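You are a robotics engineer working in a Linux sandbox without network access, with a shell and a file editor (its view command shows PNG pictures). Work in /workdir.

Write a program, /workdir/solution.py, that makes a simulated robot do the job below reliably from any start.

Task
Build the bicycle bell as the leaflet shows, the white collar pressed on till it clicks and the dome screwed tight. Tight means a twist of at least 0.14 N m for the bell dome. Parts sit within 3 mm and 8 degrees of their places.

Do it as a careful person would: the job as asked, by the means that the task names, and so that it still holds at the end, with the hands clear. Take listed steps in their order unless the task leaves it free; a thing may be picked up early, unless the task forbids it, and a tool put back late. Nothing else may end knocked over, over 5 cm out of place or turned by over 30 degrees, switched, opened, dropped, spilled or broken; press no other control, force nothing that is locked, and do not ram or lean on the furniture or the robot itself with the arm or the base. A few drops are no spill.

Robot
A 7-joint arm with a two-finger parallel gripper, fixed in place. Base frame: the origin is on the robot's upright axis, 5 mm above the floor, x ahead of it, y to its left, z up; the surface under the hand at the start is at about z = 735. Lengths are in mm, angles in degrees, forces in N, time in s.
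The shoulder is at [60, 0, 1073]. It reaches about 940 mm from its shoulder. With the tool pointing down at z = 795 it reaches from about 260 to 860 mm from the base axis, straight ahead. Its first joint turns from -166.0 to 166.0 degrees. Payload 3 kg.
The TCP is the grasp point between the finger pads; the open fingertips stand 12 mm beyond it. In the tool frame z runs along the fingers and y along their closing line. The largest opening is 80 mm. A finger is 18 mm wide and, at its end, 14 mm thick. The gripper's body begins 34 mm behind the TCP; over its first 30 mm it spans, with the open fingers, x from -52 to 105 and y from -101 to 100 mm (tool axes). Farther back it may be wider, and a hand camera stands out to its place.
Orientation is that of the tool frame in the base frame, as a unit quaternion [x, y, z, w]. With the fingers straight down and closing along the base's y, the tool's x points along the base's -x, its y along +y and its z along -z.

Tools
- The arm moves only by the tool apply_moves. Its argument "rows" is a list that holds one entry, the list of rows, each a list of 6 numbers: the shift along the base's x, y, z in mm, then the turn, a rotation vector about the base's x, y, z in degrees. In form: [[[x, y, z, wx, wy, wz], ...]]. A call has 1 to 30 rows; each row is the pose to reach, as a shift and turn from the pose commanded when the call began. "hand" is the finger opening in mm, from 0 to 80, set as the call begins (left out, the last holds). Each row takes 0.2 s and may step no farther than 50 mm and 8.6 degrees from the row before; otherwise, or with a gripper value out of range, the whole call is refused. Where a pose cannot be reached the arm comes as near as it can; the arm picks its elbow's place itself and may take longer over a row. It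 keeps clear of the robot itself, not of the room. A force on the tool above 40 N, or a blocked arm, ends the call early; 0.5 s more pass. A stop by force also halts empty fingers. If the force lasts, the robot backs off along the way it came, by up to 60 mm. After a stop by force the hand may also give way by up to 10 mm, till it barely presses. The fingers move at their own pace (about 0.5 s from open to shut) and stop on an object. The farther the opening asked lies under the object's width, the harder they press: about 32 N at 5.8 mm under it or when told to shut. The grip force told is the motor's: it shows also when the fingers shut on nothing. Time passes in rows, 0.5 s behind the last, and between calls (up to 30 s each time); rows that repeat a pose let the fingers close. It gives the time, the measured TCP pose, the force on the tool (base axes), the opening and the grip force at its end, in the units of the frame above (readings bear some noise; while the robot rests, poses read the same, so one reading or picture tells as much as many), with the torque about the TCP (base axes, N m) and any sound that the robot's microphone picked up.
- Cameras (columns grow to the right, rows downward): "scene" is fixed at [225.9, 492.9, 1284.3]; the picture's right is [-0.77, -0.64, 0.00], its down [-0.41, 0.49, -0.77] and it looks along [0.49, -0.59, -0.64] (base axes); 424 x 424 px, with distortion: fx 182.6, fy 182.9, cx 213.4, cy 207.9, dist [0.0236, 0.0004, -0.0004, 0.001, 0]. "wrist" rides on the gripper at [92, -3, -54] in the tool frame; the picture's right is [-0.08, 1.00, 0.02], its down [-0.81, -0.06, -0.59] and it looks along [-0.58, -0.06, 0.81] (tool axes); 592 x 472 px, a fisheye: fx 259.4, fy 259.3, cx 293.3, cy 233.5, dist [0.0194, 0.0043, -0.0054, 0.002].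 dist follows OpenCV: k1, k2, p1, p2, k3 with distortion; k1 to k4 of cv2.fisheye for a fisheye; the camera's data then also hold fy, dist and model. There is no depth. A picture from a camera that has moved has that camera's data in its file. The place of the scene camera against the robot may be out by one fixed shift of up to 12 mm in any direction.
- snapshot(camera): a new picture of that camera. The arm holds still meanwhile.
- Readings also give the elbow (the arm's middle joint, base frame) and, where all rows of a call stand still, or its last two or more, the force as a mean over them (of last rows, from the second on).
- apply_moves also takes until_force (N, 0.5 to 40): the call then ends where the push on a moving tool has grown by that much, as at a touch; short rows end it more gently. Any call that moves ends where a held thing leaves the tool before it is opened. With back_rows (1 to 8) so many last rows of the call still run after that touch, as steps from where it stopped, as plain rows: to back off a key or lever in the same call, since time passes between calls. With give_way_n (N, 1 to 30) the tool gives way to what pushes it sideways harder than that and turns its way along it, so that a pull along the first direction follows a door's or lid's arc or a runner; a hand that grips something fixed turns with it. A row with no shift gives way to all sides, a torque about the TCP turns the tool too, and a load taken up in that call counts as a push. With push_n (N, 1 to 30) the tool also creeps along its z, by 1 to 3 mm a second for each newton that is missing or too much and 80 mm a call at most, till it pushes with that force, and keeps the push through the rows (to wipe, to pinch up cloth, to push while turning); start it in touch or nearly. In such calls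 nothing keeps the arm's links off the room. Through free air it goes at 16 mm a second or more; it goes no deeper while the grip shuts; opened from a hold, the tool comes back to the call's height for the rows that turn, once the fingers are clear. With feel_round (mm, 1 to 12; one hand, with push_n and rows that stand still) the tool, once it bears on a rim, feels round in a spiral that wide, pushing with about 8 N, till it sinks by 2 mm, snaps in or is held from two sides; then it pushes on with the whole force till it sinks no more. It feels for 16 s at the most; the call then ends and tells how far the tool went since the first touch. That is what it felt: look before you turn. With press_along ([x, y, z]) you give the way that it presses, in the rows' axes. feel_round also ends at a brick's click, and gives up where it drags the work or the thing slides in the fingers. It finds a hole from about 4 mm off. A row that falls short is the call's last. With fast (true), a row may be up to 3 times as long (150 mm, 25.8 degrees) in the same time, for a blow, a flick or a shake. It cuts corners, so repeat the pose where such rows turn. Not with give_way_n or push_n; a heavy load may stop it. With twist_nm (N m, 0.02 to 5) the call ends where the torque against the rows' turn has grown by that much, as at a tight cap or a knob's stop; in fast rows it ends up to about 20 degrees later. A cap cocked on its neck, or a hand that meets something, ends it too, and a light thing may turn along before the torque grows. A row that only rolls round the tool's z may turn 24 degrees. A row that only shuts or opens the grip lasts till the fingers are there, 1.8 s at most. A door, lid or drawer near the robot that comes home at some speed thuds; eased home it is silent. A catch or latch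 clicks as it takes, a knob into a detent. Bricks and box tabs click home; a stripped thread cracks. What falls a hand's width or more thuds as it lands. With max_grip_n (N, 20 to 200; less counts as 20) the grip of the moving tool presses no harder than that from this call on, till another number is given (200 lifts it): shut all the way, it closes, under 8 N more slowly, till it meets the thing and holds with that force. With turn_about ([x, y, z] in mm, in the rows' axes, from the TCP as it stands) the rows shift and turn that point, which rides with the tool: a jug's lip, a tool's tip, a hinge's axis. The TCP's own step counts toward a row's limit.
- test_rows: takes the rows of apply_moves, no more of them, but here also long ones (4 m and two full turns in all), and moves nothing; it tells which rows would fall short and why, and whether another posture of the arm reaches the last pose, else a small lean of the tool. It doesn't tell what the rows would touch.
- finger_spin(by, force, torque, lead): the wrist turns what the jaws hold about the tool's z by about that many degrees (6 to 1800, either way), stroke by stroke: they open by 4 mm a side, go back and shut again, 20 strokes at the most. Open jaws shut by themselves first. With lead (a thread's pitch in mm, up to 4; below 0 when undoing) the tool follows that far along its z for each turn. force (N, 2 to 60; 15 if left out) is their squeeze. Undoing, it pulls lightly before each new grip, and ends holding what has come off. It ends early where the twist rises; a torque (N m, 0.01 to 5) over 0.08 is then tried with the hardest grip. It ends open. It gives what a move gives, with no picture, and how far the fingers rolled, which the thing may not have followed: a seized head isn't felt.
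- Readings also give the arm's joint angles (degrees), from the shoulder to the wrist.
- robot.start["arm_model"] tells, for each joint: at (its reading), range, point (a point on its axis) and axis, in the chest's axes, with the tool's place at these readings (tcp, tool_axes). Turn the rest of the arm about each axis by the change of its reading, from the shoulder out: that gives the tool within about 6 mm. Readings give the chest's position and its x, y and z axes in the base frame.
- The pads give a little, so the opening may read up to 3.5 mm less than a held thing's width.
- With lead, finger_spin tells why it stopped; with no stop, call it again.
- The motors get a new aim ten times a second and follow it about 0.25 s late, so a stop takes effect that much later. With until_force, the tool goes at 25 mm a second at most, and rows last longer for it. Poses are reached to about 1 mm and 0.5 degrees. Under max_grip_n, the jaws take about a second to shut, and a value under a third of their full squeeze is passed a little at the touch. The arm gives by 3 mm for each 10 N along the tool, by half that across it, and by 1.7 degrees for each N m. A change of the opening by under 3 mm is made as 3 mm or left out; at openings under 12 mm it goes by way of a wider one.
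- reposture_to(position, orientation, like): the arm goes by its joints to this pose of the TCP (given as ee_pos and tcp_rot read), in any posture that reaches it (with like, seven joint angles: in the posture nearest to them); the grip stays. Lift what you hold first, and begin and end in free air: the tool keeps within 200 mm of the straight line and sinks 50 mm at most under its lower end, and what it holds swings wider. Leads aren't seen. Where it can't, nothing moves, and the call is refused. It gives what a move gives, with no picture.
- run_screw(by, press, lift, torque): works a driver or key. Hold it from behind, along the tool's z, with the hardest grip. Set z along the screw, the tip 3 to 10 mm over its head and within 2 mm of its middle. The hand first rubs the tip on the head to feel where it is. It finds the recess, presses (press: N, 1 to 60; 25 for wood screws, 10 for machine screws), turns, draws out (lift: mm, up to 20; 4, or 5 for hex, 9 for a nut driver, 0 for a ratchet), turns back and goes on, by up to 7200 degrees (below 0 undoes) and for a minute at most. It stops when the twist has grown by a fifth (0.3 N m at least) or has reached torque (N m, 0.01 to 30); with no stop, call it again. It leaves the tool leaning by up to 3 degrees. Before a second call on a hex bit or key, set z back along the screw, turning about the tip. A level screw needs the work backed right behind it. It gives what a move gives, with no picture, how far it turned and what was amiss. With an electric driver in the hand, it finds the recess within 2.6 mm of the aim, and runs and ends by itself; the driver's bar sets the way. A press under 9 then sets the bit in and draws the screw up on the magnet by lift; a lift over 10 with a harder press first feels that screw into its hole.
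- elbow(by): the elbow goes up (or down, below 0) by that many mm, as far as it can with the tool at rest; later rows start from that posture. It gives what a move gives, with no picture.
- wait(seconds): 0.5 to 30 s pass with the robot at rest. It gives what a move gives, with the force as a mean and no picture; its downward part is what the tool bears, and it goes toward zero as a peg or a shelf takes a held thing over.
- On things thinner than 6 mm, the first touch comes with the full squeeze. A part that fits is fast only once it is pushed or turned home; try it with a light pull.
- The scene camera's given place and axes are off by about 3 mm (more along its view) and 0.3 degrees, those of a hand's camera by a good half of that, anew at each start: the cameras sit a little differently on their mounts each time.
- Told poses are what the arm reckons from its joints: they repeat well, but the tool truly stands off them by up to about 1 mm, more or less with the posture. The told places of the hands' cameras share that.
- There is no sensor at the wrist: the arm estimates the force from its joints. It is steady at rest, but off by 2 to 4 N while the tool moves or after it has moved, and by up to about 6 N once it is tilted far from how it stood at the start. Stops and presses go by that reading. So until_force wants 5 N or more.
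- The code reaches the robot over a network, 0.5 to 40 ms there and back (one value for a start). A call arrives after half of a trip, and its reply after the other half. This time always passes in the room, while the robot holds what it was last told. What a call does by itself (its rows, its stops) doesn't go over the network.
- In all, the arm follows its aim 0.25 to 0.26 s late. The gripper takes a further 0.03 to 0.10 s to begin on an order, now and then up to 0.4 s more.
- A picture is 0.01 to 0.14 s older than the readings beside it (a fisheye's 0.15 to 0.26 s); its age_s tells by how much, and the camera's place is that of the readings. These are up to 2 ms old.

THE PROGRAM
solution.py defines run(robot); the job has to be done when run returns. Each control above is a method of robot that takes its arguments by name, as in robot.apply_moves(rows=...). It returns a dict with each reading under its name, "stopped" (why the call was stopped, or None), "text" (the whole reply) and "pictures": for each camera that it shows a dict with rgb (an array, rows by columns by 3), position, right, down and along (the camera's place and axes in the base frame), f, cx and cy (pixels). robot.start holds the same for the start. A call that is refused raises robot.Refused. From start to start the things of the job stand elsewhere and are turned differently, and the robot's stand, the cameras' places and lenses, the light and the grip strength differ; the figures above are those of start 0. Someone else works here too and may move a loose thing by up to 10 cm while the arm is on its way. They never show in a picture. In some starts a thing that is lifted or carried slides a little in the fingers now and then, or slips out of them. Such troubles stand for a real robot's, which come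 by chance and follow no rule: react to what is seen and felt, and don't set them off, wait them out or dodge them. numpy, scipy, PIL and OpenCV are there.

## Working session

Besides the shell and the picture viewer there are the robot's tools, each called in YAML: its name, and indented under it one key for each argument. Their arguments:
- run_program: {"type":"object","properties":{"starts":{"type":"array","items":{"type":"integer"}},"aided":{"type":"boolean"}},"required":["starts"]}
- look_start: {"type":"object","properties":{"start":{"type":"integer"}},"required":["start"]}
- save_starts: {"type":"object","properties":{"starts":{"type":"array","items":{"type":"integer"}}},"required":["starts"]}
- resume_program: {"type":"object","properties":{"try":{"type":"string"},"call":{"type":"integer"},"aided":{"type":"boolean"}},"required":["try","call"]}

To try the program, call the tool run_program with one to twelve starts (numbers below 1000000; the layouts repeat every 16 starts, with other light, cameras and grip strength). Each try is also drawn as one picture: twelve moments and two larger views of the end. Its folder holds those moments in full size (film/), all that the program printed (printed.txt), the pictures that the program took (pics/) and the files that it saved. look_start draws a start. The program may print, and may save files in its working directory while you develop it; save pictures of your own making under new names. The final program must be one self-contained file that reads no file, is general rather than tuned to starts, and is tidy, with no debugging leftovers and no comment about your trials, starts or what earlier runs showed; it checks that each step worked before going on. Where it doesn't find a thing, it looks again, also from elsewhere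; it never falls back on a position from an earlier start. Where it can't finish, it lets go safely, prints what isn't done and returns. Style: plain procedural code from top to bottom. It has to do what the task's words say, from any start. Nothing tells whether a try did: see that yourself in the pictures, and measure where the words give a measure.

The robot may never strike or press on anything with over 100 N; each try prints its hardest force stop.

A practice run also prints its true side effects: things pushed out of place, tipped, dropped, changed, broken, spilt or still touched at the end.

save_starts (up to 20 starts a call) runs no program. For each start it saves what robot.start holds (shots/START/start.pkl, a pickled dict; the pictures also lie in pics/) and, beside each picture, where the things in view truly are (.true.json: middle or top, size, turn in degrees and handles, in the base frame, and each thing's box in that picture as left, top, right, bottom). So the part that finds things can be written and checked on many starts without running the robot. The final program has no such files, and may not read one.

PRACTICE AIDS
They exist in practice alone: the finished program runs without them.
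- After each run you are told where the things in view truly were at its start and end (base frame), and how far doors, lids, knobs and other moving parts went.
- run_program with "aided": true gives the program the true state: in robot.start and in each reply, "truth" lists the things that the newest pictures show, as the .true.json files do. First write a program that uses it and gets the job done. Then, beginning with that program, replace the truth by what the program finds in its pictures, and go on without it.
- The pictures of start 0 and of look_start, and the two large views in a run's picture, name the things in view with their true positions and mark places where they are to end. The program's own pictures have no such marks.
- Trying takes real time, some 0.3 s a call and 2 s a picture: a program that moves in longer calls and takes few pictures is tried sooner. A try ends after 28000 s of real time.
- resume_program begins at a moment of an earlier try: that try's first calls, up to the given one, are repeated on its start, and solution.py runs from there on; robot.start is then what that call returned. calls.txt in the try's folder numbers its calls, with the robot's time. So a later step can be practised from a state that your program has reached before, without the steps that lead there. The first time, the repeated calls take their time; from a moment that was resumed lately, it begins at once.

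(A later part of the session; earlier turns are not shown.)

```bash
cd /workdir && cat src/30_vision.py src/40_motion.py
```

```text
# ---------------------------------------------------------------- pictures

def edge_map(tone, faint):
    """For each pixel, the edge's doubled direction as a vector that is 1 long where the edge is plain."""
    gx, gy = (cv2.Sobel(tone, cv2.CV_32F, dx, 1 - dx) / 8 for dx in (1, 0))
    xx, xy, yy = (gx * gx).sum(2), (gx * gy).sum(2), (gy * gy).sum(2)
    return np.dstack([xx - yy, 2 * xy]) / (xx + yy + faint ** 2)[..., None]


def make_view(picture):
    """A wrist picture with its told camera pose, and a sharp and a soft map of its edges."""
    told = np.eye(4)
    told[:3] = np.transpose([picture[key] for key in ("right", "down", "along", "position")])
    rgb = np.asarray(picture["rgb"], np.float32)
    tone = cv2.GaussianBlur(16 * np.sqrt(rgb + 8), (0, 0), 0.7)
    return {"told": told, "pose": told, "rgb": rgb, "tone": tone,
            "sharp": edge_map(tone, 5), "soft": edge_map(cv2.GaussianBlur(tone, (0, 0), 1.8), 3.5),
            "focal": np.array([picture["f"], picture["fy"]]), "centre": np.array([picture["cx"], picture["cy"]]),
            "dist": np.r_[np.asarray(picture["dist"])[::-1], 1.0]}


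def project(view, points):
    local = (points - view["pose"][:3, 3]) @ view["pose"][:3, :3]
    radius = np.hypot(local[..., 0], local[..., 1]) + 1e-9
    angle = np.arctan2(radius, local[..., 2])
    scale = angle * np.polyval(view["dist"], angle * angle) / radius
    return local[..., :2] * scale[..., None] * view["focal"] + view["centre"]


def framed(view, pixels):
    within = ((pixels > 3) & (pixels < np.array(view["rgb"].shape[1::-1]) - 4)).all(-1)
    return within & (np.linalg.norm(pixels - view["centre"], axis=-1) < 285)


def sample(image, pixels, how=cv2.INTER_LINEAR):
    return cv2.remap(image, pixels.astype(np.float32), None, how)


def hidden(points, eye, model, pose):
    """Which of the points the model hides from the eye."""
    points, eye = apply(inverse(pose), points), apply(inverse(pose), eye)
    result = np.zeros(len(points), bool)
    for planes in model["planes"]:
        height = points @ planes[:, :3].T + planes[:, 3] + 0.1
        slope = (eye - points) @ planes[:, :3].T + 1e-12
        cut = -height / slope
        result |= np.where(slope < 0, cut, 0).max(1, initial=0) < np.where(slope > 0, cut, 1).min(1, initial=1)
    return result


def seen_edges(view, model, pose, screens=()):
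    """The model's edge samples that show in the view, past the (model, pose) screens."""
    eye = view["pose"][:3, 3]
    edges = model["edges"]
    facing = np.einsum("nkc,nc->nk", edges[:, 2:], apply(inverse(pose), eye) - edges[:, 0]) > 0
    sharp = (edges[:, 2] * edges[:, 3]).sum(1) < 0.65
    edges = edges[(facing[:, 0] != facing[:, 1]) | (facing.all(1) & sharp)]
    for screen in [(model, pose), *screens]:
        edges = edges[~hidden(apply(pose, edges[:, 0]), eye, *screen)]
    return edges[framed(view, project(view, apply(pose, edges[:, 0])))]


def trace(view, edges, pose):
    """Where edge samples lie in the picture, and their normals there."""
    pixels = project(view, apply(pose, edges[:, 0]))
    along = project(view, apply(pose, edges[:, 0] + 0.1 * edges[:, 1])) - pixels
    along /= np.linalg.norm(along, axis=1, keepdims=True) + 1e-9
    return pixels, along[:, ::-1] * [1, -1]


def tint(view, pixels):
    red, green, blue = np.moveaxis(np.log((sample(view["rgb"], pixels) + 8) / (view["blue"] + 8)), -1, 0)
    return np.stack([(red + green + blue) / 3, red - green, (red + green) / 2 - blue], -1)


def likeness(view, points, model):
    """How much the picture has the model's colour at the points, from 0 to 1."""
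    pixels = project(view, points)
    colour, (low, high) = tint(view, pixels), np.transpose(model["colour"])
    margin = np.minimum(colour - low, high - colour) / (0.3, 0.12, 0.15)
    return np.clip(1 + margin, 0, 1).prod(-1) * framed(view, pixels)


def edge_fit(grain, normals):
    """1 where a plain edge has the given normal, -1 where it runs across, 0 where there is none."""
    nx, ny = np.moveaxis(normals, -1, 0)
    return (grain[..., 0] * (nx * nx - ny * ny) + grain[..., 1] * 2 * nx * ny) / (nx * nx + ny * ny + 1e-9)


def grain_for(view, model):
    return view["soft" if model is GEAR else "sharp"]


def agreement(view, model, pose, shifts, screens, detail):
    """For each shift of the pose, how well the model's edges and its colour agree with the view."""
    edges = seen_edges(view, model, pose, screens)
    flesh = apply(pose, model["flesh"])
    for screen in screens:
        flesh = flesh[~hidden(flesh, view["pose"][:3, 3], *screen)]
    if len(edges) < 12 or not len(flesh):
        return np.zeros((2, len(shifts)))
    edges, flesh = edges[::1 + len(edges) // detail], flesh[::1 + 3 * len(flesh) // detail]
    normals, scores = trace(view, edges, pose)[1], []
    for some in np.array_split(shifts[:, None], 1 + len(shifts) // 2000):
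        grain = sample(grain_for(view, model), project(view, apply(pose, edges[:, 0]) + some))
        scores.append([edge_fit(grain, normals).mean(1),
                       likeness(view, flesh + some, model).mean(1) if model["colour"] else np.ones(len(some))])
    return np.hstack(scores)


def match(views, model, pose, shifts=np.zeros((1, 3)), screens=(), detail=150):
    """For each shift of the pose, how well it fits the views: 1 at best, 0 by chance. Glare may spoil some colour."""
    outline, colour = np.mean([agreement(view, model, pose, shifts, screens, detail) for view in views], axis=0)
    return outline * np.clip(1.6 * colour, 0.3, 1)


def own_match(views, model, pose, screens):
    """How well those edges show that can't be mistaken for the screens', with edges of all directions counted alike."""
    total, weight = 0.0, 0.1
    for view in views:
        pixels, normals = trace(view, seen_edges(view, model, pose, screens), pose)
        for screen in screens:
            known, across = trace(view, seen_edges(view, *screen, screens), screen[1])
            gaps = np.abs(((pixels[:, None] - known) * across).sum(2))
            own = ~((gaps < 3) & (cdist(pixels, known) < 7) & (np.abs(normals @ across.T) > 0.8)).any(1)
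            pixels, normals = pixels[own], normals[own]
        if len(pixels):
            weights = 1 / (5 + (np.abs(normals @ normals.T) > 0.9).sum(1))
            total += weights @ edge_fit(sample(grain_for(view, model), pixels[None])[0], normals)
            weight += weights.sum()
    return total / weight


def grid(reach, spacing, heights=(0,)):
    steps = np.arange(-round(reach / spacing), round(reach / spacing) + 1) * spacing
    return box(steps, steps, heights)


def search(views, model, poses, shifts, screens=(), detail=150):
    """The best of the poses at the best of the shifts, as (score, pose)."""
    scores = np.array([match(views, model, pose, shifts, screens, detail) for pose in poses])
    which, where = np.unravel_index(scores.argmax(), scores.shape)
    return scores.max(), nudged(poses[which], shifts[where])


def best_of(fits):
    return max(fits, key=lambda pair: pair[0])


def snap_edges(view, model, pose, reach, screens=()):
    """Pairs the model's edge samples with the picture's edges within reach pixels."""
    edges = seen_edges(view, model, pose, screens)
    if not len(edges):
        return edges[:, 0], np.zeros((0, 2)), np.zeros((0, 2))
    pixels, normals = trace(view, edges, pose)
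    steps = np.arange(-reach - 1, reach + 1.01, 0.25)
    profile = sample(view["tone"], pixels[:, None] + steps[:, None] * normals[:, None], cv2.INTER_CUBIC)
    slope = np.linalg.norm(profile[:, 6:] - profile[:, :-6], axis=2)
    before, here, after, steps = slope[:, :-2], slope[:, 1:-1], slope[:, 2:], steps[4:-4]
    merit = (here >= before) * (here > after) * here / (here + 12) * np.exp(-(steps / reach) ** 2)
    offsets = steps + 0.125 * (before - after) / np.minimum(before - 2 * here + after, -1e-6)
    best = np.arange(len(edges)), merit.argmax(1)
    found = pixels + np.clip(offsets[best], -reach, reach)[:, None] * normals
    return edges[:, 0], found, normals * merit[best][:, None]


def misfit(view, pose, pairs):
    points, found, normals = pairs
    return ((project(view, apply(pose, points)) - found) * normals).sum(1)


def refine(views, model, pose, freedom, screens=(), reaches=(3, 2, 1.5)):
    """Fits the pose to the pictures; freedom is how far it may be off in x, y, z and about them."""
    freedom, change = np.array(freedom, float), np.zeros(6)

    def posed(change):
        return nudged(pose, *np.split(change * freedom, 2))

    for reach in reaches:
        pairs = [snap_edges(view, model, posed(change), reach, screens) for view in views]
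        change = least_squares(
            lambda c: np.concatenate([0.5 * c] + [misfit(v, posed(c), p) for v, p in zip(views, pairs)]),
            change, loss="soft_l1", f_scale=0.3, max_nfev=12).x
    return match(views, model, posed(change), screens=screens)[0], posed(change)


def rate_poses(view, model, turns, places):
    """A quick and tolerant score for each of many poses, from the outline and the colour."""
    edges = model["edges"][::1 + len(model["edges"]) // 150]
    eyes = np.einsum("nc,ncd->nd", view["pose"][:3, 3] - places, turns)
    facing = np.einsum("mkc,nmc->knm", edges[:, 2:], eyes[:, None] - edges[:, 0]) > 0
    outline = facing[0] != facing[1]
    points, further, flesh = (some @ turns.transpose(0, 2, 1) + places[:, None]
                              for some in (edges[:, 0], edges[:, 0] + edges[:, 1], model["flesh"]))
    pixels = project(view, points)
    fits = edge_fit(sample(view["soft"], pixels), (project(view, further) - pixels)[..., ::-1] * [1, -1])
    return (0.3 + (fits * outline).sum(1) / (outline.sum(1) + 1)) * likeness(view, flesh, model).mean(1)


def search_freely(views, model, point, screens):
    """The best pose near the point, however it is turned, as (score, pose); found by climbing from random poses."""
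    random = np.random.default_rng(0)
    centre, size = model["flesh"].mean(0), np.ptp(model["corners"][:, 0])
    turns, middles = Rotation.random(5000, random_state=0).as_matrix(), random.normal(point, 2 + size / 8, (5000, 3))
    family = 1
    for keep, width in zip(np.geomspace(200, 16, 30).astype(int), np.geomspace(1.2, 0.08, 30)):
        scores = sum(rate_poses(view, model, turns, middles - turns @ centre) for view in views).reshape(-1, family)
        best = np.argsort(-scores.max(1))[:keep]
        best, family = best * family + scores.argmax(1)[best], 20
        changes = width * random.normal(0, [0.6, 0.2, 0.2, 3, 3, 3], (keep, family, 6))
        changes = (changes * np.linspace(0, 1.2, family)[:, None]).reshape(-1, 6)
        turns = turns[best.repeat(family)] @ Rotation.from_rotvec(changes[:, :3]).as_matrix()
        middles = middles[best.repeat(family)] + changes[:, 3:]
    fits = []
    for rotation, spot in zip(turns[::family], middles[::family]):
        pose = shift(*spot - rotation @ centre)
        pose[:3, :3] = rotation
        fits.append(refine(views, model, pose, (2, 2, 2, 10, 10, 10), screens))
    return best_of(fits)


def blueness(rgb):
    return np.clip(((rgb[..., 2] - rgb[..., 0]) / (rgb[..., 2] + rgb[..., 0] + 20) - 0.03) / 0.08, 0, 1)


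def find_board(view, height):
    """The blue board's pose in a wide view, as (score, pose)."""
    cell = 6.0
    steps = np.arange(-110, 111) * cell
    ground = box(steps, steps, [0]).reshape(len(steps), -1, 3) + [*view["pose"][:2, 3], height]
    blue = blueness(sample(view["rgb"], project(view, ground)))
    best = (-1, None)
    for yaw in range(0, 180, 3):
        x, y = np.abs(apply(turn(z=-yaw), grid(300, cell))[:, :2].T.reshape(2, 101, 101))
        inner, outer = (x < 230) & (y < 120), (x < 260) & (y < 150)
        scores = cv2.filter2D(blue, -1, inner / inner.sum() - (outer & ~inner) / (outer & ~inner).sum(),
                              borderType=cv2.BORDER_CONSTANT)
        if scores.max() > best[0]:
            centre = ground.reshape(-1, 3)[scores.argmax()]
            facing = bearing(centre) - 90
            best = scores.max(), shift(*centre) @ turn(z=facing + wrap(yaw - facing, 180))
    score, pose = refine([view], BOARD, best[1], (30, 30, 30, 0, 0, 5), reaches=(10, 7, 4, 2))
    return min(score, best[0]), pose


# ---------------------------------------------------------------- moving

SHOULDER = np.array([60.0, 0.0, 1073.0])
UPPER_ARM, FOREARM = 327.0, 393.0
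EYE = (88, 0, -52)                      # the wrist camera, roughly, in tool axes
SPREAD = 9                              # how much wider than a part the fingers open
APPROACH = np.outer((-0.3, 12, 25, 45, 70), UP)
LEANS = (0, 7, -7, 14, -14, 22, -22, 29, -30, -38, -45)
# For close looks: how far the fingers stand past the point, how high over it, and their lean.
STEEP_LOOKS = ((35, 50, 0), (0, 50, 0), (35, 75, 0), (0, 75, 0), (30, 75, 12), (25, 90, 24), (0, 100, 0),
               (-35, 50, 0), (0, 130, 0), (0, 130, 24))
SLANT_LOOKS = ((-15, 30, 0), (-10, 50, 12), (-5, 75, 24), (-40, 55, 0), (-70, 90, 0))
# For wide looks: x, y and height over the board, and the heading.
WIDE_LOOKS = ((), (-30, 40, 190, 0), (30, 40, 190, 180), (0, -90, 130), (200, -40), (-180, -40), (0, -170, 240))


def note(job, reading):
    """Keeps the reading; raises Mishap if a held part is gone or the move was stopped."""
    job.reading = reading
    job.tool = shift(*reading["ee_pos"])
    job.tool[:3, :3] = Rotation.from_quat(reading["tcp_rot"]).as_matrix()
    job.clicked |= any(sound in (reading.get("heard") or "") for sound in ("snap", "click"))
    stopped = reading["stopped"] or ""
    if job.hold is not None and ("left the tool" in stopped or reading["grip_width"] < 0.85 * job.width - 3):
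        job.hold = None
        raise Mishap("it left the fingers")
    if stopped:
        raise Mishap(stopped)
    return reading


def step(job, change, hold=0, pace=5.3, **options):
    """Shifts and turns the tool with a gentle start and end; hold rows of rest follow."""
    change = np.asarray(change, float)
    length, angle = np.linalg.norm(change[:3]), np.linalg.norm(change[3:])
    count = int(np.ceil(max(1, length / 30, angle / pace, np.sqrt(length / 3))))
    if count + hold > 30:
        step(job, change / 2, **options)
        return step(job, change / 2, hold, **options)
    shares = np.r_[(1 - np.cos(np.linspace(0, np.pi, count + 1)[1:])) / 2, np.ones(hold)]
    return note(job, job.robot.apply_moves(rows=[np.outer(shares, change).tolist()], **options))


def lift(job, height, hold=0):
    return step(job, [0, 0, height, 0, 0, 0], hold)


def set_fingers(job, opening):
    return step(job, np.zeros(6), hold=2 if opening else 6, hand=opening, max_grip_n=30)["grip_width"]


def wrist_turn(tool):
    """The heading against the arm's plane, counted within the last joint's travel."""
    return wrap(heading_of(tool) - bearing(tool[:, 3]) - 45) + 45


def move(job, goal, hold=0, **options):
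    swing = wrist_turn(goal) - wrist_turn(job.tool)
    if abs(swing) > 130:
        step(job, [0, 0, 0, 0, 0, swing - np.sign(swing) * 110], **options)
    return step(job, difference(job.tool, goal), hold, **options)


def aloft(job, tool):
    """The pose raised to where the hand and what it holds pass over everything on the board."""
    lowest = apply(tool, hand_model(60, 0, 1)["corners"])[:, 2].min()
    if job.hold is not None:
        lowest = min(lowest, apply(tool, job.load)[:, 2].min() + 6)
    return nudged(tool, max(job.board[2, 3] + POST_TOP + 18 - lowest, 0) * UP)


def travel(job, goal, **options):
    """Goes up, across and down to the goal; the options apply to the way across."""
    if aloft(job, job.tool)[2, 3] > job.tool[2, 3] + 2:
        move(job, aloft(job, job.tool))
    move(job, aloft(job, goal), **options)
    if aloft(job, goal)[2, 3] > goal[2, 3] + 2:
        move(job, goal)
    if distance(job.tool, goal) > 15:
        raise Mishap("the arm fell short")


def align(job, goal, slack=0.7):
    """Moves, then works off what the joints' stickiness left over; slack is allowed in height."""
    free = np.array(job.reading["force"])
    move(job, goal, hold=4)
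    for attempt in range(8):
        if np.linalg.norm(job.reading["force"] - free) > 9:
            raise Mishap("the hand met something")
        rest = difference(job.tool, goal)
        if np.hypot(*rest[:2]) < 0.3 + 0.04 * attempt and abs(rest[2]) < slack:
            break
        step(job, 0.8 * rest, hold=3)


def lower(job, level, sways=()):
    """Sinks to the level in small steps; returns the height left if something holds the tool up.

    sways are sideways shifts that are tried under that light pressure before giving up.
    """
    aim, free, sways = job.tool[:3, 3].copy(), job.reading["force"][2], list(sways)
    while (left := job.tool[2, 3] - level) > 0.5:
        lag = job.tool[:3, 3] - aim
        if lag[2] < 1.8 or lag[2] < 3.2 and job.reading["force"][2] - free < 5:
            change = -min(1.1, left) * UP
        elif sways:
            change = [*(lag[:2] + sways.pop(0)), 0]
        else:
            lift(job, lag[2] - 0.5, hold=1)
            return left
        step(job, [*change, 0, 0, 0], hold=1)
        aim += change
    return 0.0


def look(job):
    """A wrist view, taken once the arm has come to rest."""
    note(job, job.robot.wait(seconds=1.0))
    view = make_view(job.robot.snapshot(camera="wrist")["pictures"]["wrist"])
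    view.update(pose=view["told"] @ job.mount, blue=job.blue)
    return view
```

```bash
cd /workdir && cat src/45_plan.py src/50_survey.py
```

```text
# ---------------------------------------------------------------- choosing where the hand goes

# Cost, extra opening and margin, from roomy to tight; each bump into something rules the tightest out.
ROOM_FOR_FINGERS = ((0, SPREAD, 3), (6, SPREAD, 1), (30, 4, 0.5))


def fixtures(job):
    return [(STAND, job.stand), (KIT, job.board)]


def loose_parts(job, but=None):
    return [(part.model, part.pose) for part in job.parts if part.pose is not None and part is not but]


def obstacles(job, but=None):
    return [*fixtures(job), (PLATE, job.stand), (ROOM, job.board), (job.clutter, job.board), *loose_parts(job, but)]


def raised_points(job, but, level):
    points = np.vstack([apply(pose, model["edges"][:, 0]) for model, pose in obstacles(job, but)])
    return points[points[:, 2] > level]


def collides(model, pose, others):
    for other, where in others:
        relative = inverse(pose) @ where
        if (inside(model, apply(relative, other["edges"][:, 0])).any()
                or inside(other, apply(inverse(relative), model["corners"])).any()):
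            return True
    return False


def is_clear(model, pose, shifts, others):
    return not any(collides(model, nudged(pose, by), others) for by in shifts)


def reachable(tool):
    """Whether the arm is long enough for the pose, and its wrist bends and turns far enough."""
    flange = apply(tool, (0, 0, -207)) - SHOULDER
    out = np.r_[polar(1, bearing(flange)), 0]
    across = out - out @ tool[:3, 2] * tool[:3, 2]
    wrist = flange - 88 * across / np.linalg.norm(across)
    span = np.linalg.norm(wrist)
    bend = np.arccos(np.clip((span ** 2 + FOREARM ** 2 - UPPER_ARM ** 2) / (2 * span * FOREARM), -1, 1))
    dip = bend - np.arcsin(wrist[2] / span) + np.radians(12)
    backward = tool[:3, 2] @ (np.sin(dip) * out + np.cos(dip) * UP)
    return span < 711 and backward < 0.45 and -110 < wrist_turn(tool) < 200


def viewpoints(job, point, stances):
    """Yields places of the hand that give close, unhindered views of the point, each from another side."""
    others, turns = obstacles(job), []
    for (ahead, height, lean), side in itertools.product(stances, (30, -30, 90, -90, 60, -60, 120, 150, 0)):
        tool = shift(*point) @ turn(z=bearing(point) + side) @ hand_pose((ahead, 0, height), 0, lean)
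        eye = apply(tool, EYE)
        if (all(abs(side - other) > 45 for other in turns) and reachable(tool)
                and is_clear(hand_model(60, 0, 4), tool, np.outer((0, 30), UP), others)
                and not any(hidden(point + grid(5, 5, [4]), eye, *other).mean() > 0.3 for other in fixtures(job))):
            turns.append(side)
            yield tool


def lean_of(tool):
    """The lean about the closing line: above 0 with the camera's side low."""
    return np.degrees(np.arctan2(-tool[2, 0], -tool[2, 2]))


def ways_out(job, part):
    """The paths, the shortest first, on which the part gets out from under whatever overhangs it."""
    paths, others = [], fixtures(job)
    roomy = part.pose @ np.diag([1.08, 1.08, 1, 1])
    for length, direction in [(0, 0), *itertools.product((12, 24, 36, 48), range(0, 360, 30))]:
        aside = job.board[:3, :2] @ polar(length, direction)
        path = [aside * share + 3 * UP for share in (0, 0.3, 0.7, 1)] + [aside + up * UP for up in (10, 20, 30, 40)]
        if not any(collides(part.model, nudged(roomy if by[2] > 3 else part.pose, by), others) for by in path):
            paths.append(path)
            if not length:
                break
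    return paths or [[40 * UP]]


def fingertip(lean):
    """Leads from the middle of the fingertips' lowest rounding to the TCP."""
    return shift((CORNER - 8.9) * np.clip(lean / 30, -1, 1), 0, CORNER - TIP)


def grip_choices(job, part):
    """Yields every way to take the part, as (cost, tool pose, grip)."""
    floor = apply(part.pose, part.model["corners"])[:, 2].min()
    target = wrist_turn(job.stand @ hand_pose((0, 0, 0), part.heading))
    for rank, grip in enumerate(part.grips):
        x, z, axis, _, depth = grip
        point = apply(part.pose, (x, 0, z))
        tips = {max(point[2] - depth, level): extra for level, extra in ((point[2] - 1, 40), (floor + 0.8, 5), (0, 0))}
        spins = [0] if part.period or axis == 2 else range(0, 180, 10)
        for spin, side, lean in itertools.product(spins, (1, -1), LEANS):
            closing = side * (part.pose @ turn(z=spin))[:3, axis]
            if abs(closing[2]) > 0.35:
                continue
            hand = turn(z=bearing(closing) - 90) @ turn(x=np.degrees(closing[2]))
            upright = lean_of(inverse(part.pose) @ hand @ turn(y=180 - lean))
            tilt_left = 120 if axis == 2 else abs(upright - np.clip(upright, min(LEANS), max(LEANS)))
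            on_end = part.period > 0 and axis == 1 and tilt_left > 50
            cost = 3 * tilt_left + 200 * on_end + abs(lean) + 100 * abs(closing[2]) + 20 * rank
            for (tip, shallow), aside in itertools.product(tips.items(), (0, -3, 3, -5.5, 5.5)):
                tool = shift(*point[:2], tip + CORNER) @ hand @ shift(x=aside) @ turn(y=180 - lean) @ fingertip(lean)
                yield cost + shallow + 10 * abs(aside) + 0.03 * abs(wrist_turn(tool) - target), tool, grip


def plan_pick(job, part):
    """The best grip that the hand has reach and room for: (tool pose, grip, opening, shift before lifting) or None."""
    others, paths = obstacles(job, part), ways_out(job, part)
    choices = [(cost + extra, tool, grip, spread, margin) for cost, tool, grip in grip_choices(job, part)
               if reachable(tool) for extra, spread, margin in ROOM_FOR_FINGERS[:max(3 - part.bumps, 1)]]
    for _, tool, grip, spread, margin in sorted(choices, key=lambda choice: choice[0]):
        width = grip[3]
        if is_clear(hand_model(width, spread, margin), tool, APPROACH, others):
            for path in paths:
                if is_clear(hand_model(width, 0, 0.5), tool, path, others):
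                    return tool, grip, width + spread, path[-1][:2]
    return None


def plan_drag(job, part):
    """A pose in which the shut fingertips bear on the part, and a shift that slides it into the open."""
    others, centre = obstacles(job, part), middle(part, part.pose)
    raised = raised_points(job, part, job.board[2, 3] + 3)[:, :2]
    points = apply(part.pose, part.model["edges"][:, 0])
    radius = np.ptp(part.model["corners"][:, 1]) / 2
    top = points[np.hypot(*(points - centre)[:, :2].T) < radius + 1, 2].max()

    def merit(by):
        end = centre + by
        off_board = max((np.abs(apply(inverse(job.board), end)[:2]) - (215, 105)).max(), 0)
        return min(np.hypot(*(raised - end[:2]).T).min(), 35) - 0.3 * np.hypot(*end[:2]) - off_board

    spots = centre[:2] + [(0, 0), *polar(0.7 * radius, range(0, 360, 45))]
    tools = [hand_pose([*spot, top + CORNER], bearing(centre) + heading, lean) @ fingertip(lean) @ shift(y=aside)
             for aside, spot, lean, heading in itertools.product((0, 7, -7), spots, LEANS, range(0, 360, 15))]
    tools = [tool for tool in tools if reachable(tool) and not collides(hand_model(0, 0, 1), tool, others)]
    shifts = [job.stand[:3, :2] @ polar(length, way) for length in (15, 25, 45, 70) for way in range(0, 360, 15)]
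    for by in sorted(shifts, key=merit, reverse=True):
        path = np.outer(np.linspace(0, 1, 10), by)
        if is_clear(part.model, nudged(part.pose, 1.5 * UP), path[1:], others):
            for tool in tools:
                if is_clear(hand_model(0, 0, 1), tool, [*path[::-1], *APPROACH], others):
                    return tool, by
    raise GiveUp(f"the {part.name} lies where the hand can't get at it")


def plan_place(job, part):
    """The tool pose that seats the held part and how far above it the fingers must let go."""
    tools = [part.seat @ turn(z=spin) @ inverse(job.hold) for spin in range(0, 360, part.period or 5)]
    others = obstacles(job, part)
    for tool in sorted(tools, key=lambda tool: abs(wrap(heading_of(tool) - part.heading))):
        tool = job.stand @ tool
        if reachable(tool) and tilt_of(tool) > 150:
            for short in np.arange(0, part.entry - 2.1, 0.2):
                if not collides(hand_model(job.width, 5, 0.5), nudged(tool, (short - 0.9) * UP), others):
                    return tool, short
    raise Mishap("it has to be put down and taken another way")


def resting(job, tool, level):
    """The tool pose moved up or down till the held part or a finger is just above the level."""
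    points = np.vstack([job.load, hand_model(job.width, 0, 1)["corners"]])
    return nudged(tool, (level + 1.4 - apply(tool, points)[:, 2].min()) * UP)


def propped(job, lean):
    """Yields tool poses, in the board's axes, that stand the held part against an edge about half as high as it."""
    for x, y, foot, top, outward in PROPS:
        tool = resting(job, hand_pose((0, 0, 0), 180 * (lean > 0), lean), foot)
        points = apply(tool, job.load)
        if 0.35 < (top - foot) / job.width < 0.7:
            for gap in (1, 2, 3, 4):
                yield shift(x, y) @ turn(z=outward) @ shift(x=gap - points[points[:, 2] < top, 0].min()) @ tool


def plan_set_down(job, part):
    """A tool pose that puts the held part down as nearly upright as the hand allows.

    A gear or dome that would fall back from there is propped up, to be turned further with the next grip.
    """
    others, upright = obstacles(job, part), lean_of(inverse(job.hold))
    wanted = 0 if abs(job.hold[1, 2]) > 0.7 else np.clip(upright, min(LEANS), max(LEANS))
    leans = np.linspace(wanted, 0, 8)
    tools = [resting(job, hand_pose((x, -97, 0), heading, lean), 0)
             for lean, x, heading in itertools.product(leans, (90, -95, 0), (90, 180, 0, 150, 30, 135, 45, 270))]
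    if wanted and (part.model is GEAR or part.model is DOME) and abs(upright - wanted) > 70:
        tools = [tool for lean in leans[:5] for tool in propped(job, lean)] + tools
    for tool in job.board @ tools:
        if (reachable(tool) and is_clear(hand_model(job.width, SPREAD, 1), tool, APPROACH, others)
                and is_clear(part.model, tool @ job.hold, APPROACH, others)):
            return tool
    raise GiveUp(f"there is no room to put the {part.name} down")


# ---------------------------------------------------------------- finding the work

def over_board(job, x=0, y=-40, height=210, heading=90):
    return job.board @ hand_pose((x, y, height), heading)


def look_from(job, tool, opening=80):
    travel(job, tool, hand=opening)
    return look(job)


def look_at_stand(job, heading=90):
    return look_from(job, job.stand @ turn(z=heading) @ hand_pose((20, 0, POST_TOP + 40), 0), 60)


def find_stand(job, view):
    """Finds the stand in a wide view: near its last pose, or else anywhere on the board."""
    for yaws, shifts in (((-3, 0, 3), grid(15, 1.2, (-8, 0, 8))), (range(-42, 43, 6), grid(120, 2))):
        rough = search([view], STAND, [job.stand @ turn(z=yaw) for yaw in yaws], shifts)[1]
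        score, pose = refine([view], STAND, rough, (3, 3, 6, 0, 0, 3))
        if score > 0.3:
            return pose
    raise GiveUp("the stand with the bell's base wasn't found")


def find_clutter(job, view):
    """Large things beside the board, as columns of points: whatever hasn't the table's colour."""
    xs, ys = np.arange(-540, 541, 10), np.arange(-300, 121, 10)
    spots = box(xs, ys, [-BOARD_THICKNESS]).reshape(len(xs), -1, 3)
    pixels = project(view, apply(job.board, spots))
    colour = tint(view, pixels)
    beyond = (np.abs(spots[..., :2]) - (230, 120)).max(-1) * framed(view, pixels)
    table = np.median(colour[(beyond > 20) & (beyond < 70)], axis=0)
    odd = (np.linalg.norm((colour - table) * (0.4, 1, 1), axis=-1) > 0.55) & (beyond > 20)
    odd = cv2.morphologyEx(odd.astype(np.uint8), cv2.MORPH_OPEN, np.ones((7, 7))) > 0
    columns = spots[::2, ::2][odd[::2, ::2]][:, None] + np.outer(range(0, 101, 20), UP)
    return {"edges": columns.reshape(-1, 1, 3), "planes": []}


def survey(job):
    """Finds the board, looking round if need be, the stand on it and, roughly, the parts."""
    for around in (None, 0, 40, -40, 80, -80, 120, -120):
        if around is not None:
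            move(job, hand_pose([*polar(500, around / 2), TABLE + 340], around / 2), hand=80)
            move(job, hand_pose([*polar(500, around), TABLE + 340], around))
        score, job.board = find_board(look(job), TABLE + BOARD_THICKNESS)
        if score > 0.3:
            view = look_from(job, over_board(job))
            score, job.board = find_board(view, job.board[2, 3])
        if score > 0.4:
            break
    else:
        raise GiveUp("the board with the parts wasn't found")
    job.stand = job.board @ shift(y=10)
    job.stand = find_stand(job, view)
    views = calibrate(job)
    view["pose"] = view["told"] @ job.mount
    job.board[2, 3] = job.stand[2, 3]
    job.board = search([view], KIT, [job.board @ turn(z=yaw / 2) for yaw in range(-6, 7)], grid(10, 1))[1]
    job.board = refine([view, *views], KIT, job.board, (2, 2, 0, 0, 0, 1), [(STAND, job.stand)])[1]
    bare = apply(job.board, box(range(-120, 120, 8), range(-110, -50, 8), [0]))
    job.blue = view["blue"] = np.median(sample(view["rgb"], project(view, bare[None]))[0], axis=0)
    job.first_view = view
    job.clutter = find_clutter(job, look_from(job, over_board(job, y=-170, height=300)))
    for part in job.parts:
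        if part.holder is None:
            part.pose = next(iter(sightings(job, view, part)), None)
        else:
            part.pose = job.board @ shift(*part.holder)


def calibrate(job):
    """Views the stand and the fingers from several sides; solves for the stand's pose and the camera's true seat."""
    views, sights = [], []
    for heading in (90, 10, 160, 230):
        view = look_at_stand(job, heading)
        views.append(view)
        rough = search([view], STAND, [job.stand], grid(10, 0.7, (-6, -3, 0, 3, 6)))[1]
        pose = refine([view], STAND, rough, (2, 2, 3, 0, 0, 2))[1]
        job.stand[2, 3] = pose[2, 3]
        sights.append((view, STAND, None, pose))
        for side in (0, 180):
            pad = job.tool @ turn(z=side) @ shift(y=job.reading["grip_width"] / 2)
            rough = search([view], PAD, [pad], grid(8, 0.5))[1]
            sights.append((view, PAD, pad, refine([view], PAD, rough, (2, 2, 2, 0, 0, 0))[1]))

    def settle(change):
        job.mount = shift(*change[:3]) @ turn(*change[3:6])
        for view in views:
            view["pose"] = view["told"] @ job.mount
        job.stand = nudged(pose, change[6:9], change[9] * UP)
        return [job.stand if fixed is None else fixed for _, _, fixed, _ in sights]

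    def residuals(change):
        return np.concatenate([0.3 * change[:3], 3 * change[3:6]] + [
            misfit(sight[0], placed, pair) for sight, placed, pair in zip(sights, settle(change), pairs)])

    change, places = np.zeros(10), [sight[3] for sight in sights]
    for reach in (2, 2, 1.5):
        pairs = [snap_edges(view, model, placed, reach) for (view, model, *_), placed in zip(sights, places)]
        change = least_squares(residuals, change, loss="soft_l1", f_scale=0.3).x
        places = settle(change)
    if match(views, STAND, job.stand)[0] < 0.3:
        raise GiveUp("the views of the stand don't agree")
    return views


def track_stand(job, view, screens):
    """Follows the stand, which is loose; False if it isn't near where it was."""
    screens = [*screens, *[(part.model, part.pose) for part in job.parts if part.done]]
    starts = [search([view], STAND, [job.stand @ turn(z=yaw)], grid(5, 0.4), screens, detail=1000)[1]
              for yaw in (-3, -1.5, 0, 1.5, 3)]
    score, pose = best_of(refine([view], STAND, start, (1, 1, 0, 0, 0, 2), screens, reaches=(2, 1.5))
                          for start in [job.stand, *starts])
    if score > 0.3:
        move_stand(job, pose)
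    return score > 0.3


def move_stand(job, pose):
    for part in job.parts:
        if part.done:
            part.pose = pose @ inverse(job.stand) @ part.pose
    job.stand = pose


def find_stand_anew(job):
    travel(job, over_board(job))
    pose = find_stand(job, look(job))
    move_stand(job, nudged(pose, (job.stand[2, 3] - pose[2, 3]) * UP))


def view_of_stand(job, heading=90, screens=()):
    """A close view of the stand, which is looked for anew if it has been moved."""
    for aside in (0, 20, -20):
        view = look_at_stand(job, heading + aside)
        if track_stand(job, view, [(model, job.stand @ seat) for model, seat in screens]):
            return view
        find_stand_anew(job)
    raise GiveUp("the stand can't be made out")
```

```bash
cd /workdir && cat dev.py build.sh t42.py t20.py tq.py ed.py
```

```text
# ======== development logging
import pickle, time, traceback
np.set_printoptions(suppress=True, precision=2, linewidth=170)
LOG = []; OUT = {'log': LOG}; TAG = ['survey']; JOB = []; LINES = []; DROPS = {}; DROP_P = 0; PRACTICE = False
def P4(p): return np.r_[p[:3, 3], bearing(p[:, 0]), tilt_of(p)].round(1).tolist()
def say(*a):
    LINES.append('%6.1f ' % (JOB[0].reading['clock'] if JOB else 0) + ' '.join(map(str, a)))
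def truth(p):
    key = 'ring' if 'ring' in p.name else p.name
    return [(B4(shift(*t['centre']))[:3], round(wrap(t['yaw'] - bearing(JOB[0].board[:, 0]))), t['tilt']) for t in LOG[-1]['truth'] or [] if key in t['name']] or ''
class Spy:
    def __init__(s, r): s.r = r
    def __getattr__(s, k): return getattr(s.r, k)
    def snapshot(s, **k):
        r = s.r.snapshot(**k); j = JOB[0]
        LOG.append(dict(j.reading, tag=TAG[-1], pictures=r['pictures'], truth=r.get('truth'), hold=j.hold, stand=j.stand, poses=[p.pose for p in j.parts], done=[p.done for p in j.parts]))
        return r
    def apply_moves(s, **k):
        if TAG[-1] in DROPS and JOB[0].hold is not None:
            d = np.linalg.norm(np.array(k['rows'][0])[:, :3], axis=1)
            if d[-1] > DROPS[TAG[-1]]:
                s.r.apply_moves(rows=[(np.array(k['rows'][0]) * DROPS.pop(TAG[-1]) / d[-1]).tolist()])
                r = dict(s.r.apply_moves(rows=[[[0] * 6] * 3], hand=min(80, JOB[0].width + 20))); r['stopped'] = 'TEST left the tool'
                say('TESTDROP', TAG[-1], B4(shift(*r['ee_pos']))[:3]); return r
            DROPS[TAG[-1]] -= d[-1]
        r = s.r.apply_moves(**k)
        if r.get('heard') and 'thud' not in r['heard']: say('HEARD', r['heard'], TAG[-1], r['force'])
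        if r['stopped']: say('STOPPED', r['stopped'][:70], TAG[-1], 'at', B4(shift(*r['ee_pos']))[:3])
        if np.linalg.norm(r['force']) > 12 and 'press' not in TAG[-1]: say('FORCE', r['force'], TAG[-1], B4(shift(*r['ee_pos']))[:3])
        OUT.setdefault('moves', []).append((r['clock'], TAG[-1], k['rows'][0][-1], r['ee_pos'], r['force'], r['wrist_torque'], r['grip_width']))
        return r
def wrapf(name, after=None, tag=False):
    f = globals()[name]
    @functools.wraps(f)
    def g(*a, **k):
        if tag: TAG.append(name + (' ' + a[1].name if len(a) > 1 and hasattr(a[1], 'name') else ''))
        try: r = f(*a, **k)
        finally:
            if tag: TAG.pop()
        if after: after(r, *a)
        return r
    globals()[name] = g
_note = note
def note(job, r):
    JOB[:] = [job]; return _note(job, r)
LAST = {}
wrapf('refine', lambda r, *a: LAST.update(refine=r[0]))
wrapf('best_of', lambda r, *a: LAST.update(best=r[0]))
wrapf('search', lambda r, *a: (LAST.update(search2=LAST.get('search'), search=r[0]), TAG[-1].startswith('go_over') and say(' pregrasp %.2f' % r[0], difference(a[2][0], r[1])[:3])))
B4 = lambda p: P4(inverse(JOB[0].board) @ p)
HL = lambda t: '%s head %.0f lean %.0f' % (B4(t)[:3], wrap(heading_of(inverse(JOB[0].board) @ t)), lean_of(t))
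for n in ('calibrate', 'pick', 'place', 'set_down', 'press', 'tighten', 'go_over', 'drag'): wrapf(n, tag=True)
wrapf('square', lambda r, j, p, t: say('squared', p.name), True)
wrapf('inspect', lambda r, j, p, pt: say('inspect', p.name, '%.2f' % r[0], r[1] is not None and B4(r[1]), '#%d' % len(LOG), truth(p)), True)
wrapf('sightings', lambda r, j, v, p: say(' sightings', p.name, [np.round(B4(x)[:3]).astype(int).tolist() for x in r[:3]]))
wrapf('locate', None, True)
wrapf('turn_dome', lambda r, j, w: r and say('resisted', j.turned, j.twists[-5:], np.median(j.twists)))
wrapf('plan_pick', lambda r, j, p: say(' plan_pick', r and HL(r[0]), r and r[1:3], r[3] if r and r[3].any() else ''))
wrapf('plan_drag', lambda r, j, p: say(' plan_drag', HL(r[0]), r[1] @ j.board[:3, :3]))
wrapf('plan_set_down', lambda r, j, p: say(' plan_set_down', HL(r), B4(r @ j.hold)))
wrapf('plan_place', lambda r, j, p: LAST.update(place=(HL(r[0]), float(r[1]))))
wrapf('take_hold', lambda r, j, p, *a: 'tighten' in TAG[-1] or say(' grip', j.reading['grip_width'], P4(j.hold)))
wrapf('lower', lambda r, j, l, *a: r and say(' lower left %.1f' % r, j.reading['force'], TAG[-1]))
wrapf('check_hold', lambda r, j, p, v: say(' hold %.2f %.2f' % (LAST['search2'], LAST['search']), P4(j.hold), LAST['place']))
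wrapf('track_stand', lambda r, j, *a: say(' stand %.2f' % LAST['best'], B4(j.stand)))
wrapf('seat_error', lambda r, j, p: say('seat', p.name, '%.2f' % LAST['refine'], np.array(r), '#%d' % len(LOG), truth(p)), True)
_print = print
def print(*a): say('PRINT', *a); PRACTICE or _print(*a)
_persist = persist
def persist(job, action, part):
    if not PRACTICE: return _persist(job, action, part)
    if action is not fit or part.model is RING and not job.parts[2].done: return
    try: _persist(job, action, part); say('RESULT ok', part.name)
    except GiveUp as e: say('RESULT fail', e, truth(part)); _print('FAIL', e)
_run = run
def run(robot):
    rng = np.random.default_rng(int(robot.start['pictures']['wrist']['rgb'].sum()))
    for p, far in zip(list_parts(), (160, 108, 170, 190, 110, 108, 190)):
        if rng.random() < DROP_P: DROPS['place ' + p.name] = rng.uniform(40, 85 + far - 10)
    try: _run(Spy(robot))
    except Exception: _print(traceback.format_exc()[-900:])
    finally:
        j = JOB[0]; OUT.update(mount=j.mount, stand=j.stand, board=j.board, blue=j.blue, clutter=j.clutter)
        open('log.txt', 'w').write('\n'.join(LINES) + '\n'); pickle.dump(OUT, open('log.pkl', 'wb'))
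#!/bin/sh
cd /workdir
cat src/[0-8]*.py > solution.py
[ "$1" = final ] || cat dev.py >> solution.py
python3 -c "import solution"
from epi import *
o=L('033_start36')
for tag,job,p,views,pt,sc,T in episodes('033_start36',-1):
    if tag.endswith('#46'): break
job.first_view=V(o,1)
_id=identify
import eng
def idd(job,views,part,point,reach):
    r=_id(job,views,part,point,reach); print(' ',apply(inverse(job.board),point).round(),'%.2f'%r[0],apply(inverse(job.board),r[1][:3,3]).round(),tilt_of(r[1])); return r
eng.identify=idd
ims=[]
for i,l in enumerate(o['log']):
    if l['tag']=='locate right ring':
        print(i); v=V(o,i); sightings(job,v,p); ims.append(show(v,[],centre=apply(job.board,(96,-52,6)),half=40,size=300))
ims.append(show(job.first_view,[],centre=apply(job.board,(96,-52,6)),half=40,size=300))
R={r[0]:r for k in (0,1) for r in pickle.load(open('my/epi%d.pkl'%k,'rb'))}
for tag,job,p,views,pt,sc,T in episodes('027_start10',-1):
    if tag.endswith('#126'): ims+=[show(v,[(RING,R[tag][3])],half=40,size=300) for v in views]
save(tile(ims,3))
from data import *
import sys
def L(run):
    o=pickle.load(open(f'runs/{run}/log.pkl','rb')); return o
def V(o,i):
    v=VW(o['log'][i],o['mount']); v['blue']=o['blue']; return v
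if __name__=='__main__':
  ims=[]
  for run in ['022_start6','022_start2','022_start3','022_start7']:
    o=L(run)
    for i,l in enumerate(o['log']):
        if l['tag']=='place lever':
            v=V(o,i); p=v['tool']@l['hold']
            ims.append(show(v,[(LEVER,p)]+[(PAD,q) for q in v['pads']],half=60,size=400,text=run+' #%d'%(i+1),screens=[(PAD,q) for q in v['pads']],gamma=.55))
  save(tile(ims,3))
import pickle,sys,numpy as np,cv2
ims=[]
for f in sys.argv[1:]:
    o=pickle.load(open(f+'/log.pkl','rb')); M=[m for m in o['moves'] if m[1].startswith('tighten') and m[2][5]<0 and m[6]<60 and not any(m[2][:5])]
    if not M: continue
    a=np.cumsum([-m[2][5] for m in M]); t=np.array([m[5][2] for m in M]); fz=np.array([m[4][2] for m in M]); fl=np.array([np.hypot(*m[4][:2]) for m in M])
    print(f,'turned',a[-1],'free %.2f sd %.3f'%(np.median(t[:-8]),t[:-8].std()),'last',[(int(x-a[-1]),float(y)) for x,y in zip(a[-7:],t[-7:])],'fz',fz.min(),fz.max(),'lat %.1f'%fl.max())
    im=np.full((160,600,3),255,np.uint8)
    for v in (0,.2,.4): cv2.line(im,(0,int(120-v*200)),(600,int(120-v*200)),(200,200,200))
    for x,y in zip(a,t): cv2.circle(im,(int(x/3.2),int(120-y*200)),2,(255,0,0),-1)
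    cv2.putText(im,f[5:],(3,14),0,.45,(0,0,0),1); ims.append(im)
from cam import tile,save
save(tile(ims,2))
import re
def sub(f,a,b):
    f=__import__('glob').glob('/workdir/src/%s*'%f)[0] if f[0].isdigit() else f
    s=open(f).read(); assert s.count(a)==1,(f,a,s.count(a)); open(f,'w').write(s.replace(a,b))
def func(name,new):
    for f in __import__('glob').glob('/workdir/src/*.py'):
        s=open(f).read(); m=re.search(r'^def %s\(.*?(?=^\n\n|\Z)'%name,s,re.S|re.M)
        if m:
            open(f,'w').write(s[:m.start()]+(new.strip('\n')+'\n'+s[m.end():] if new else s[m.end()+2:])); return
    assert 0,name
```

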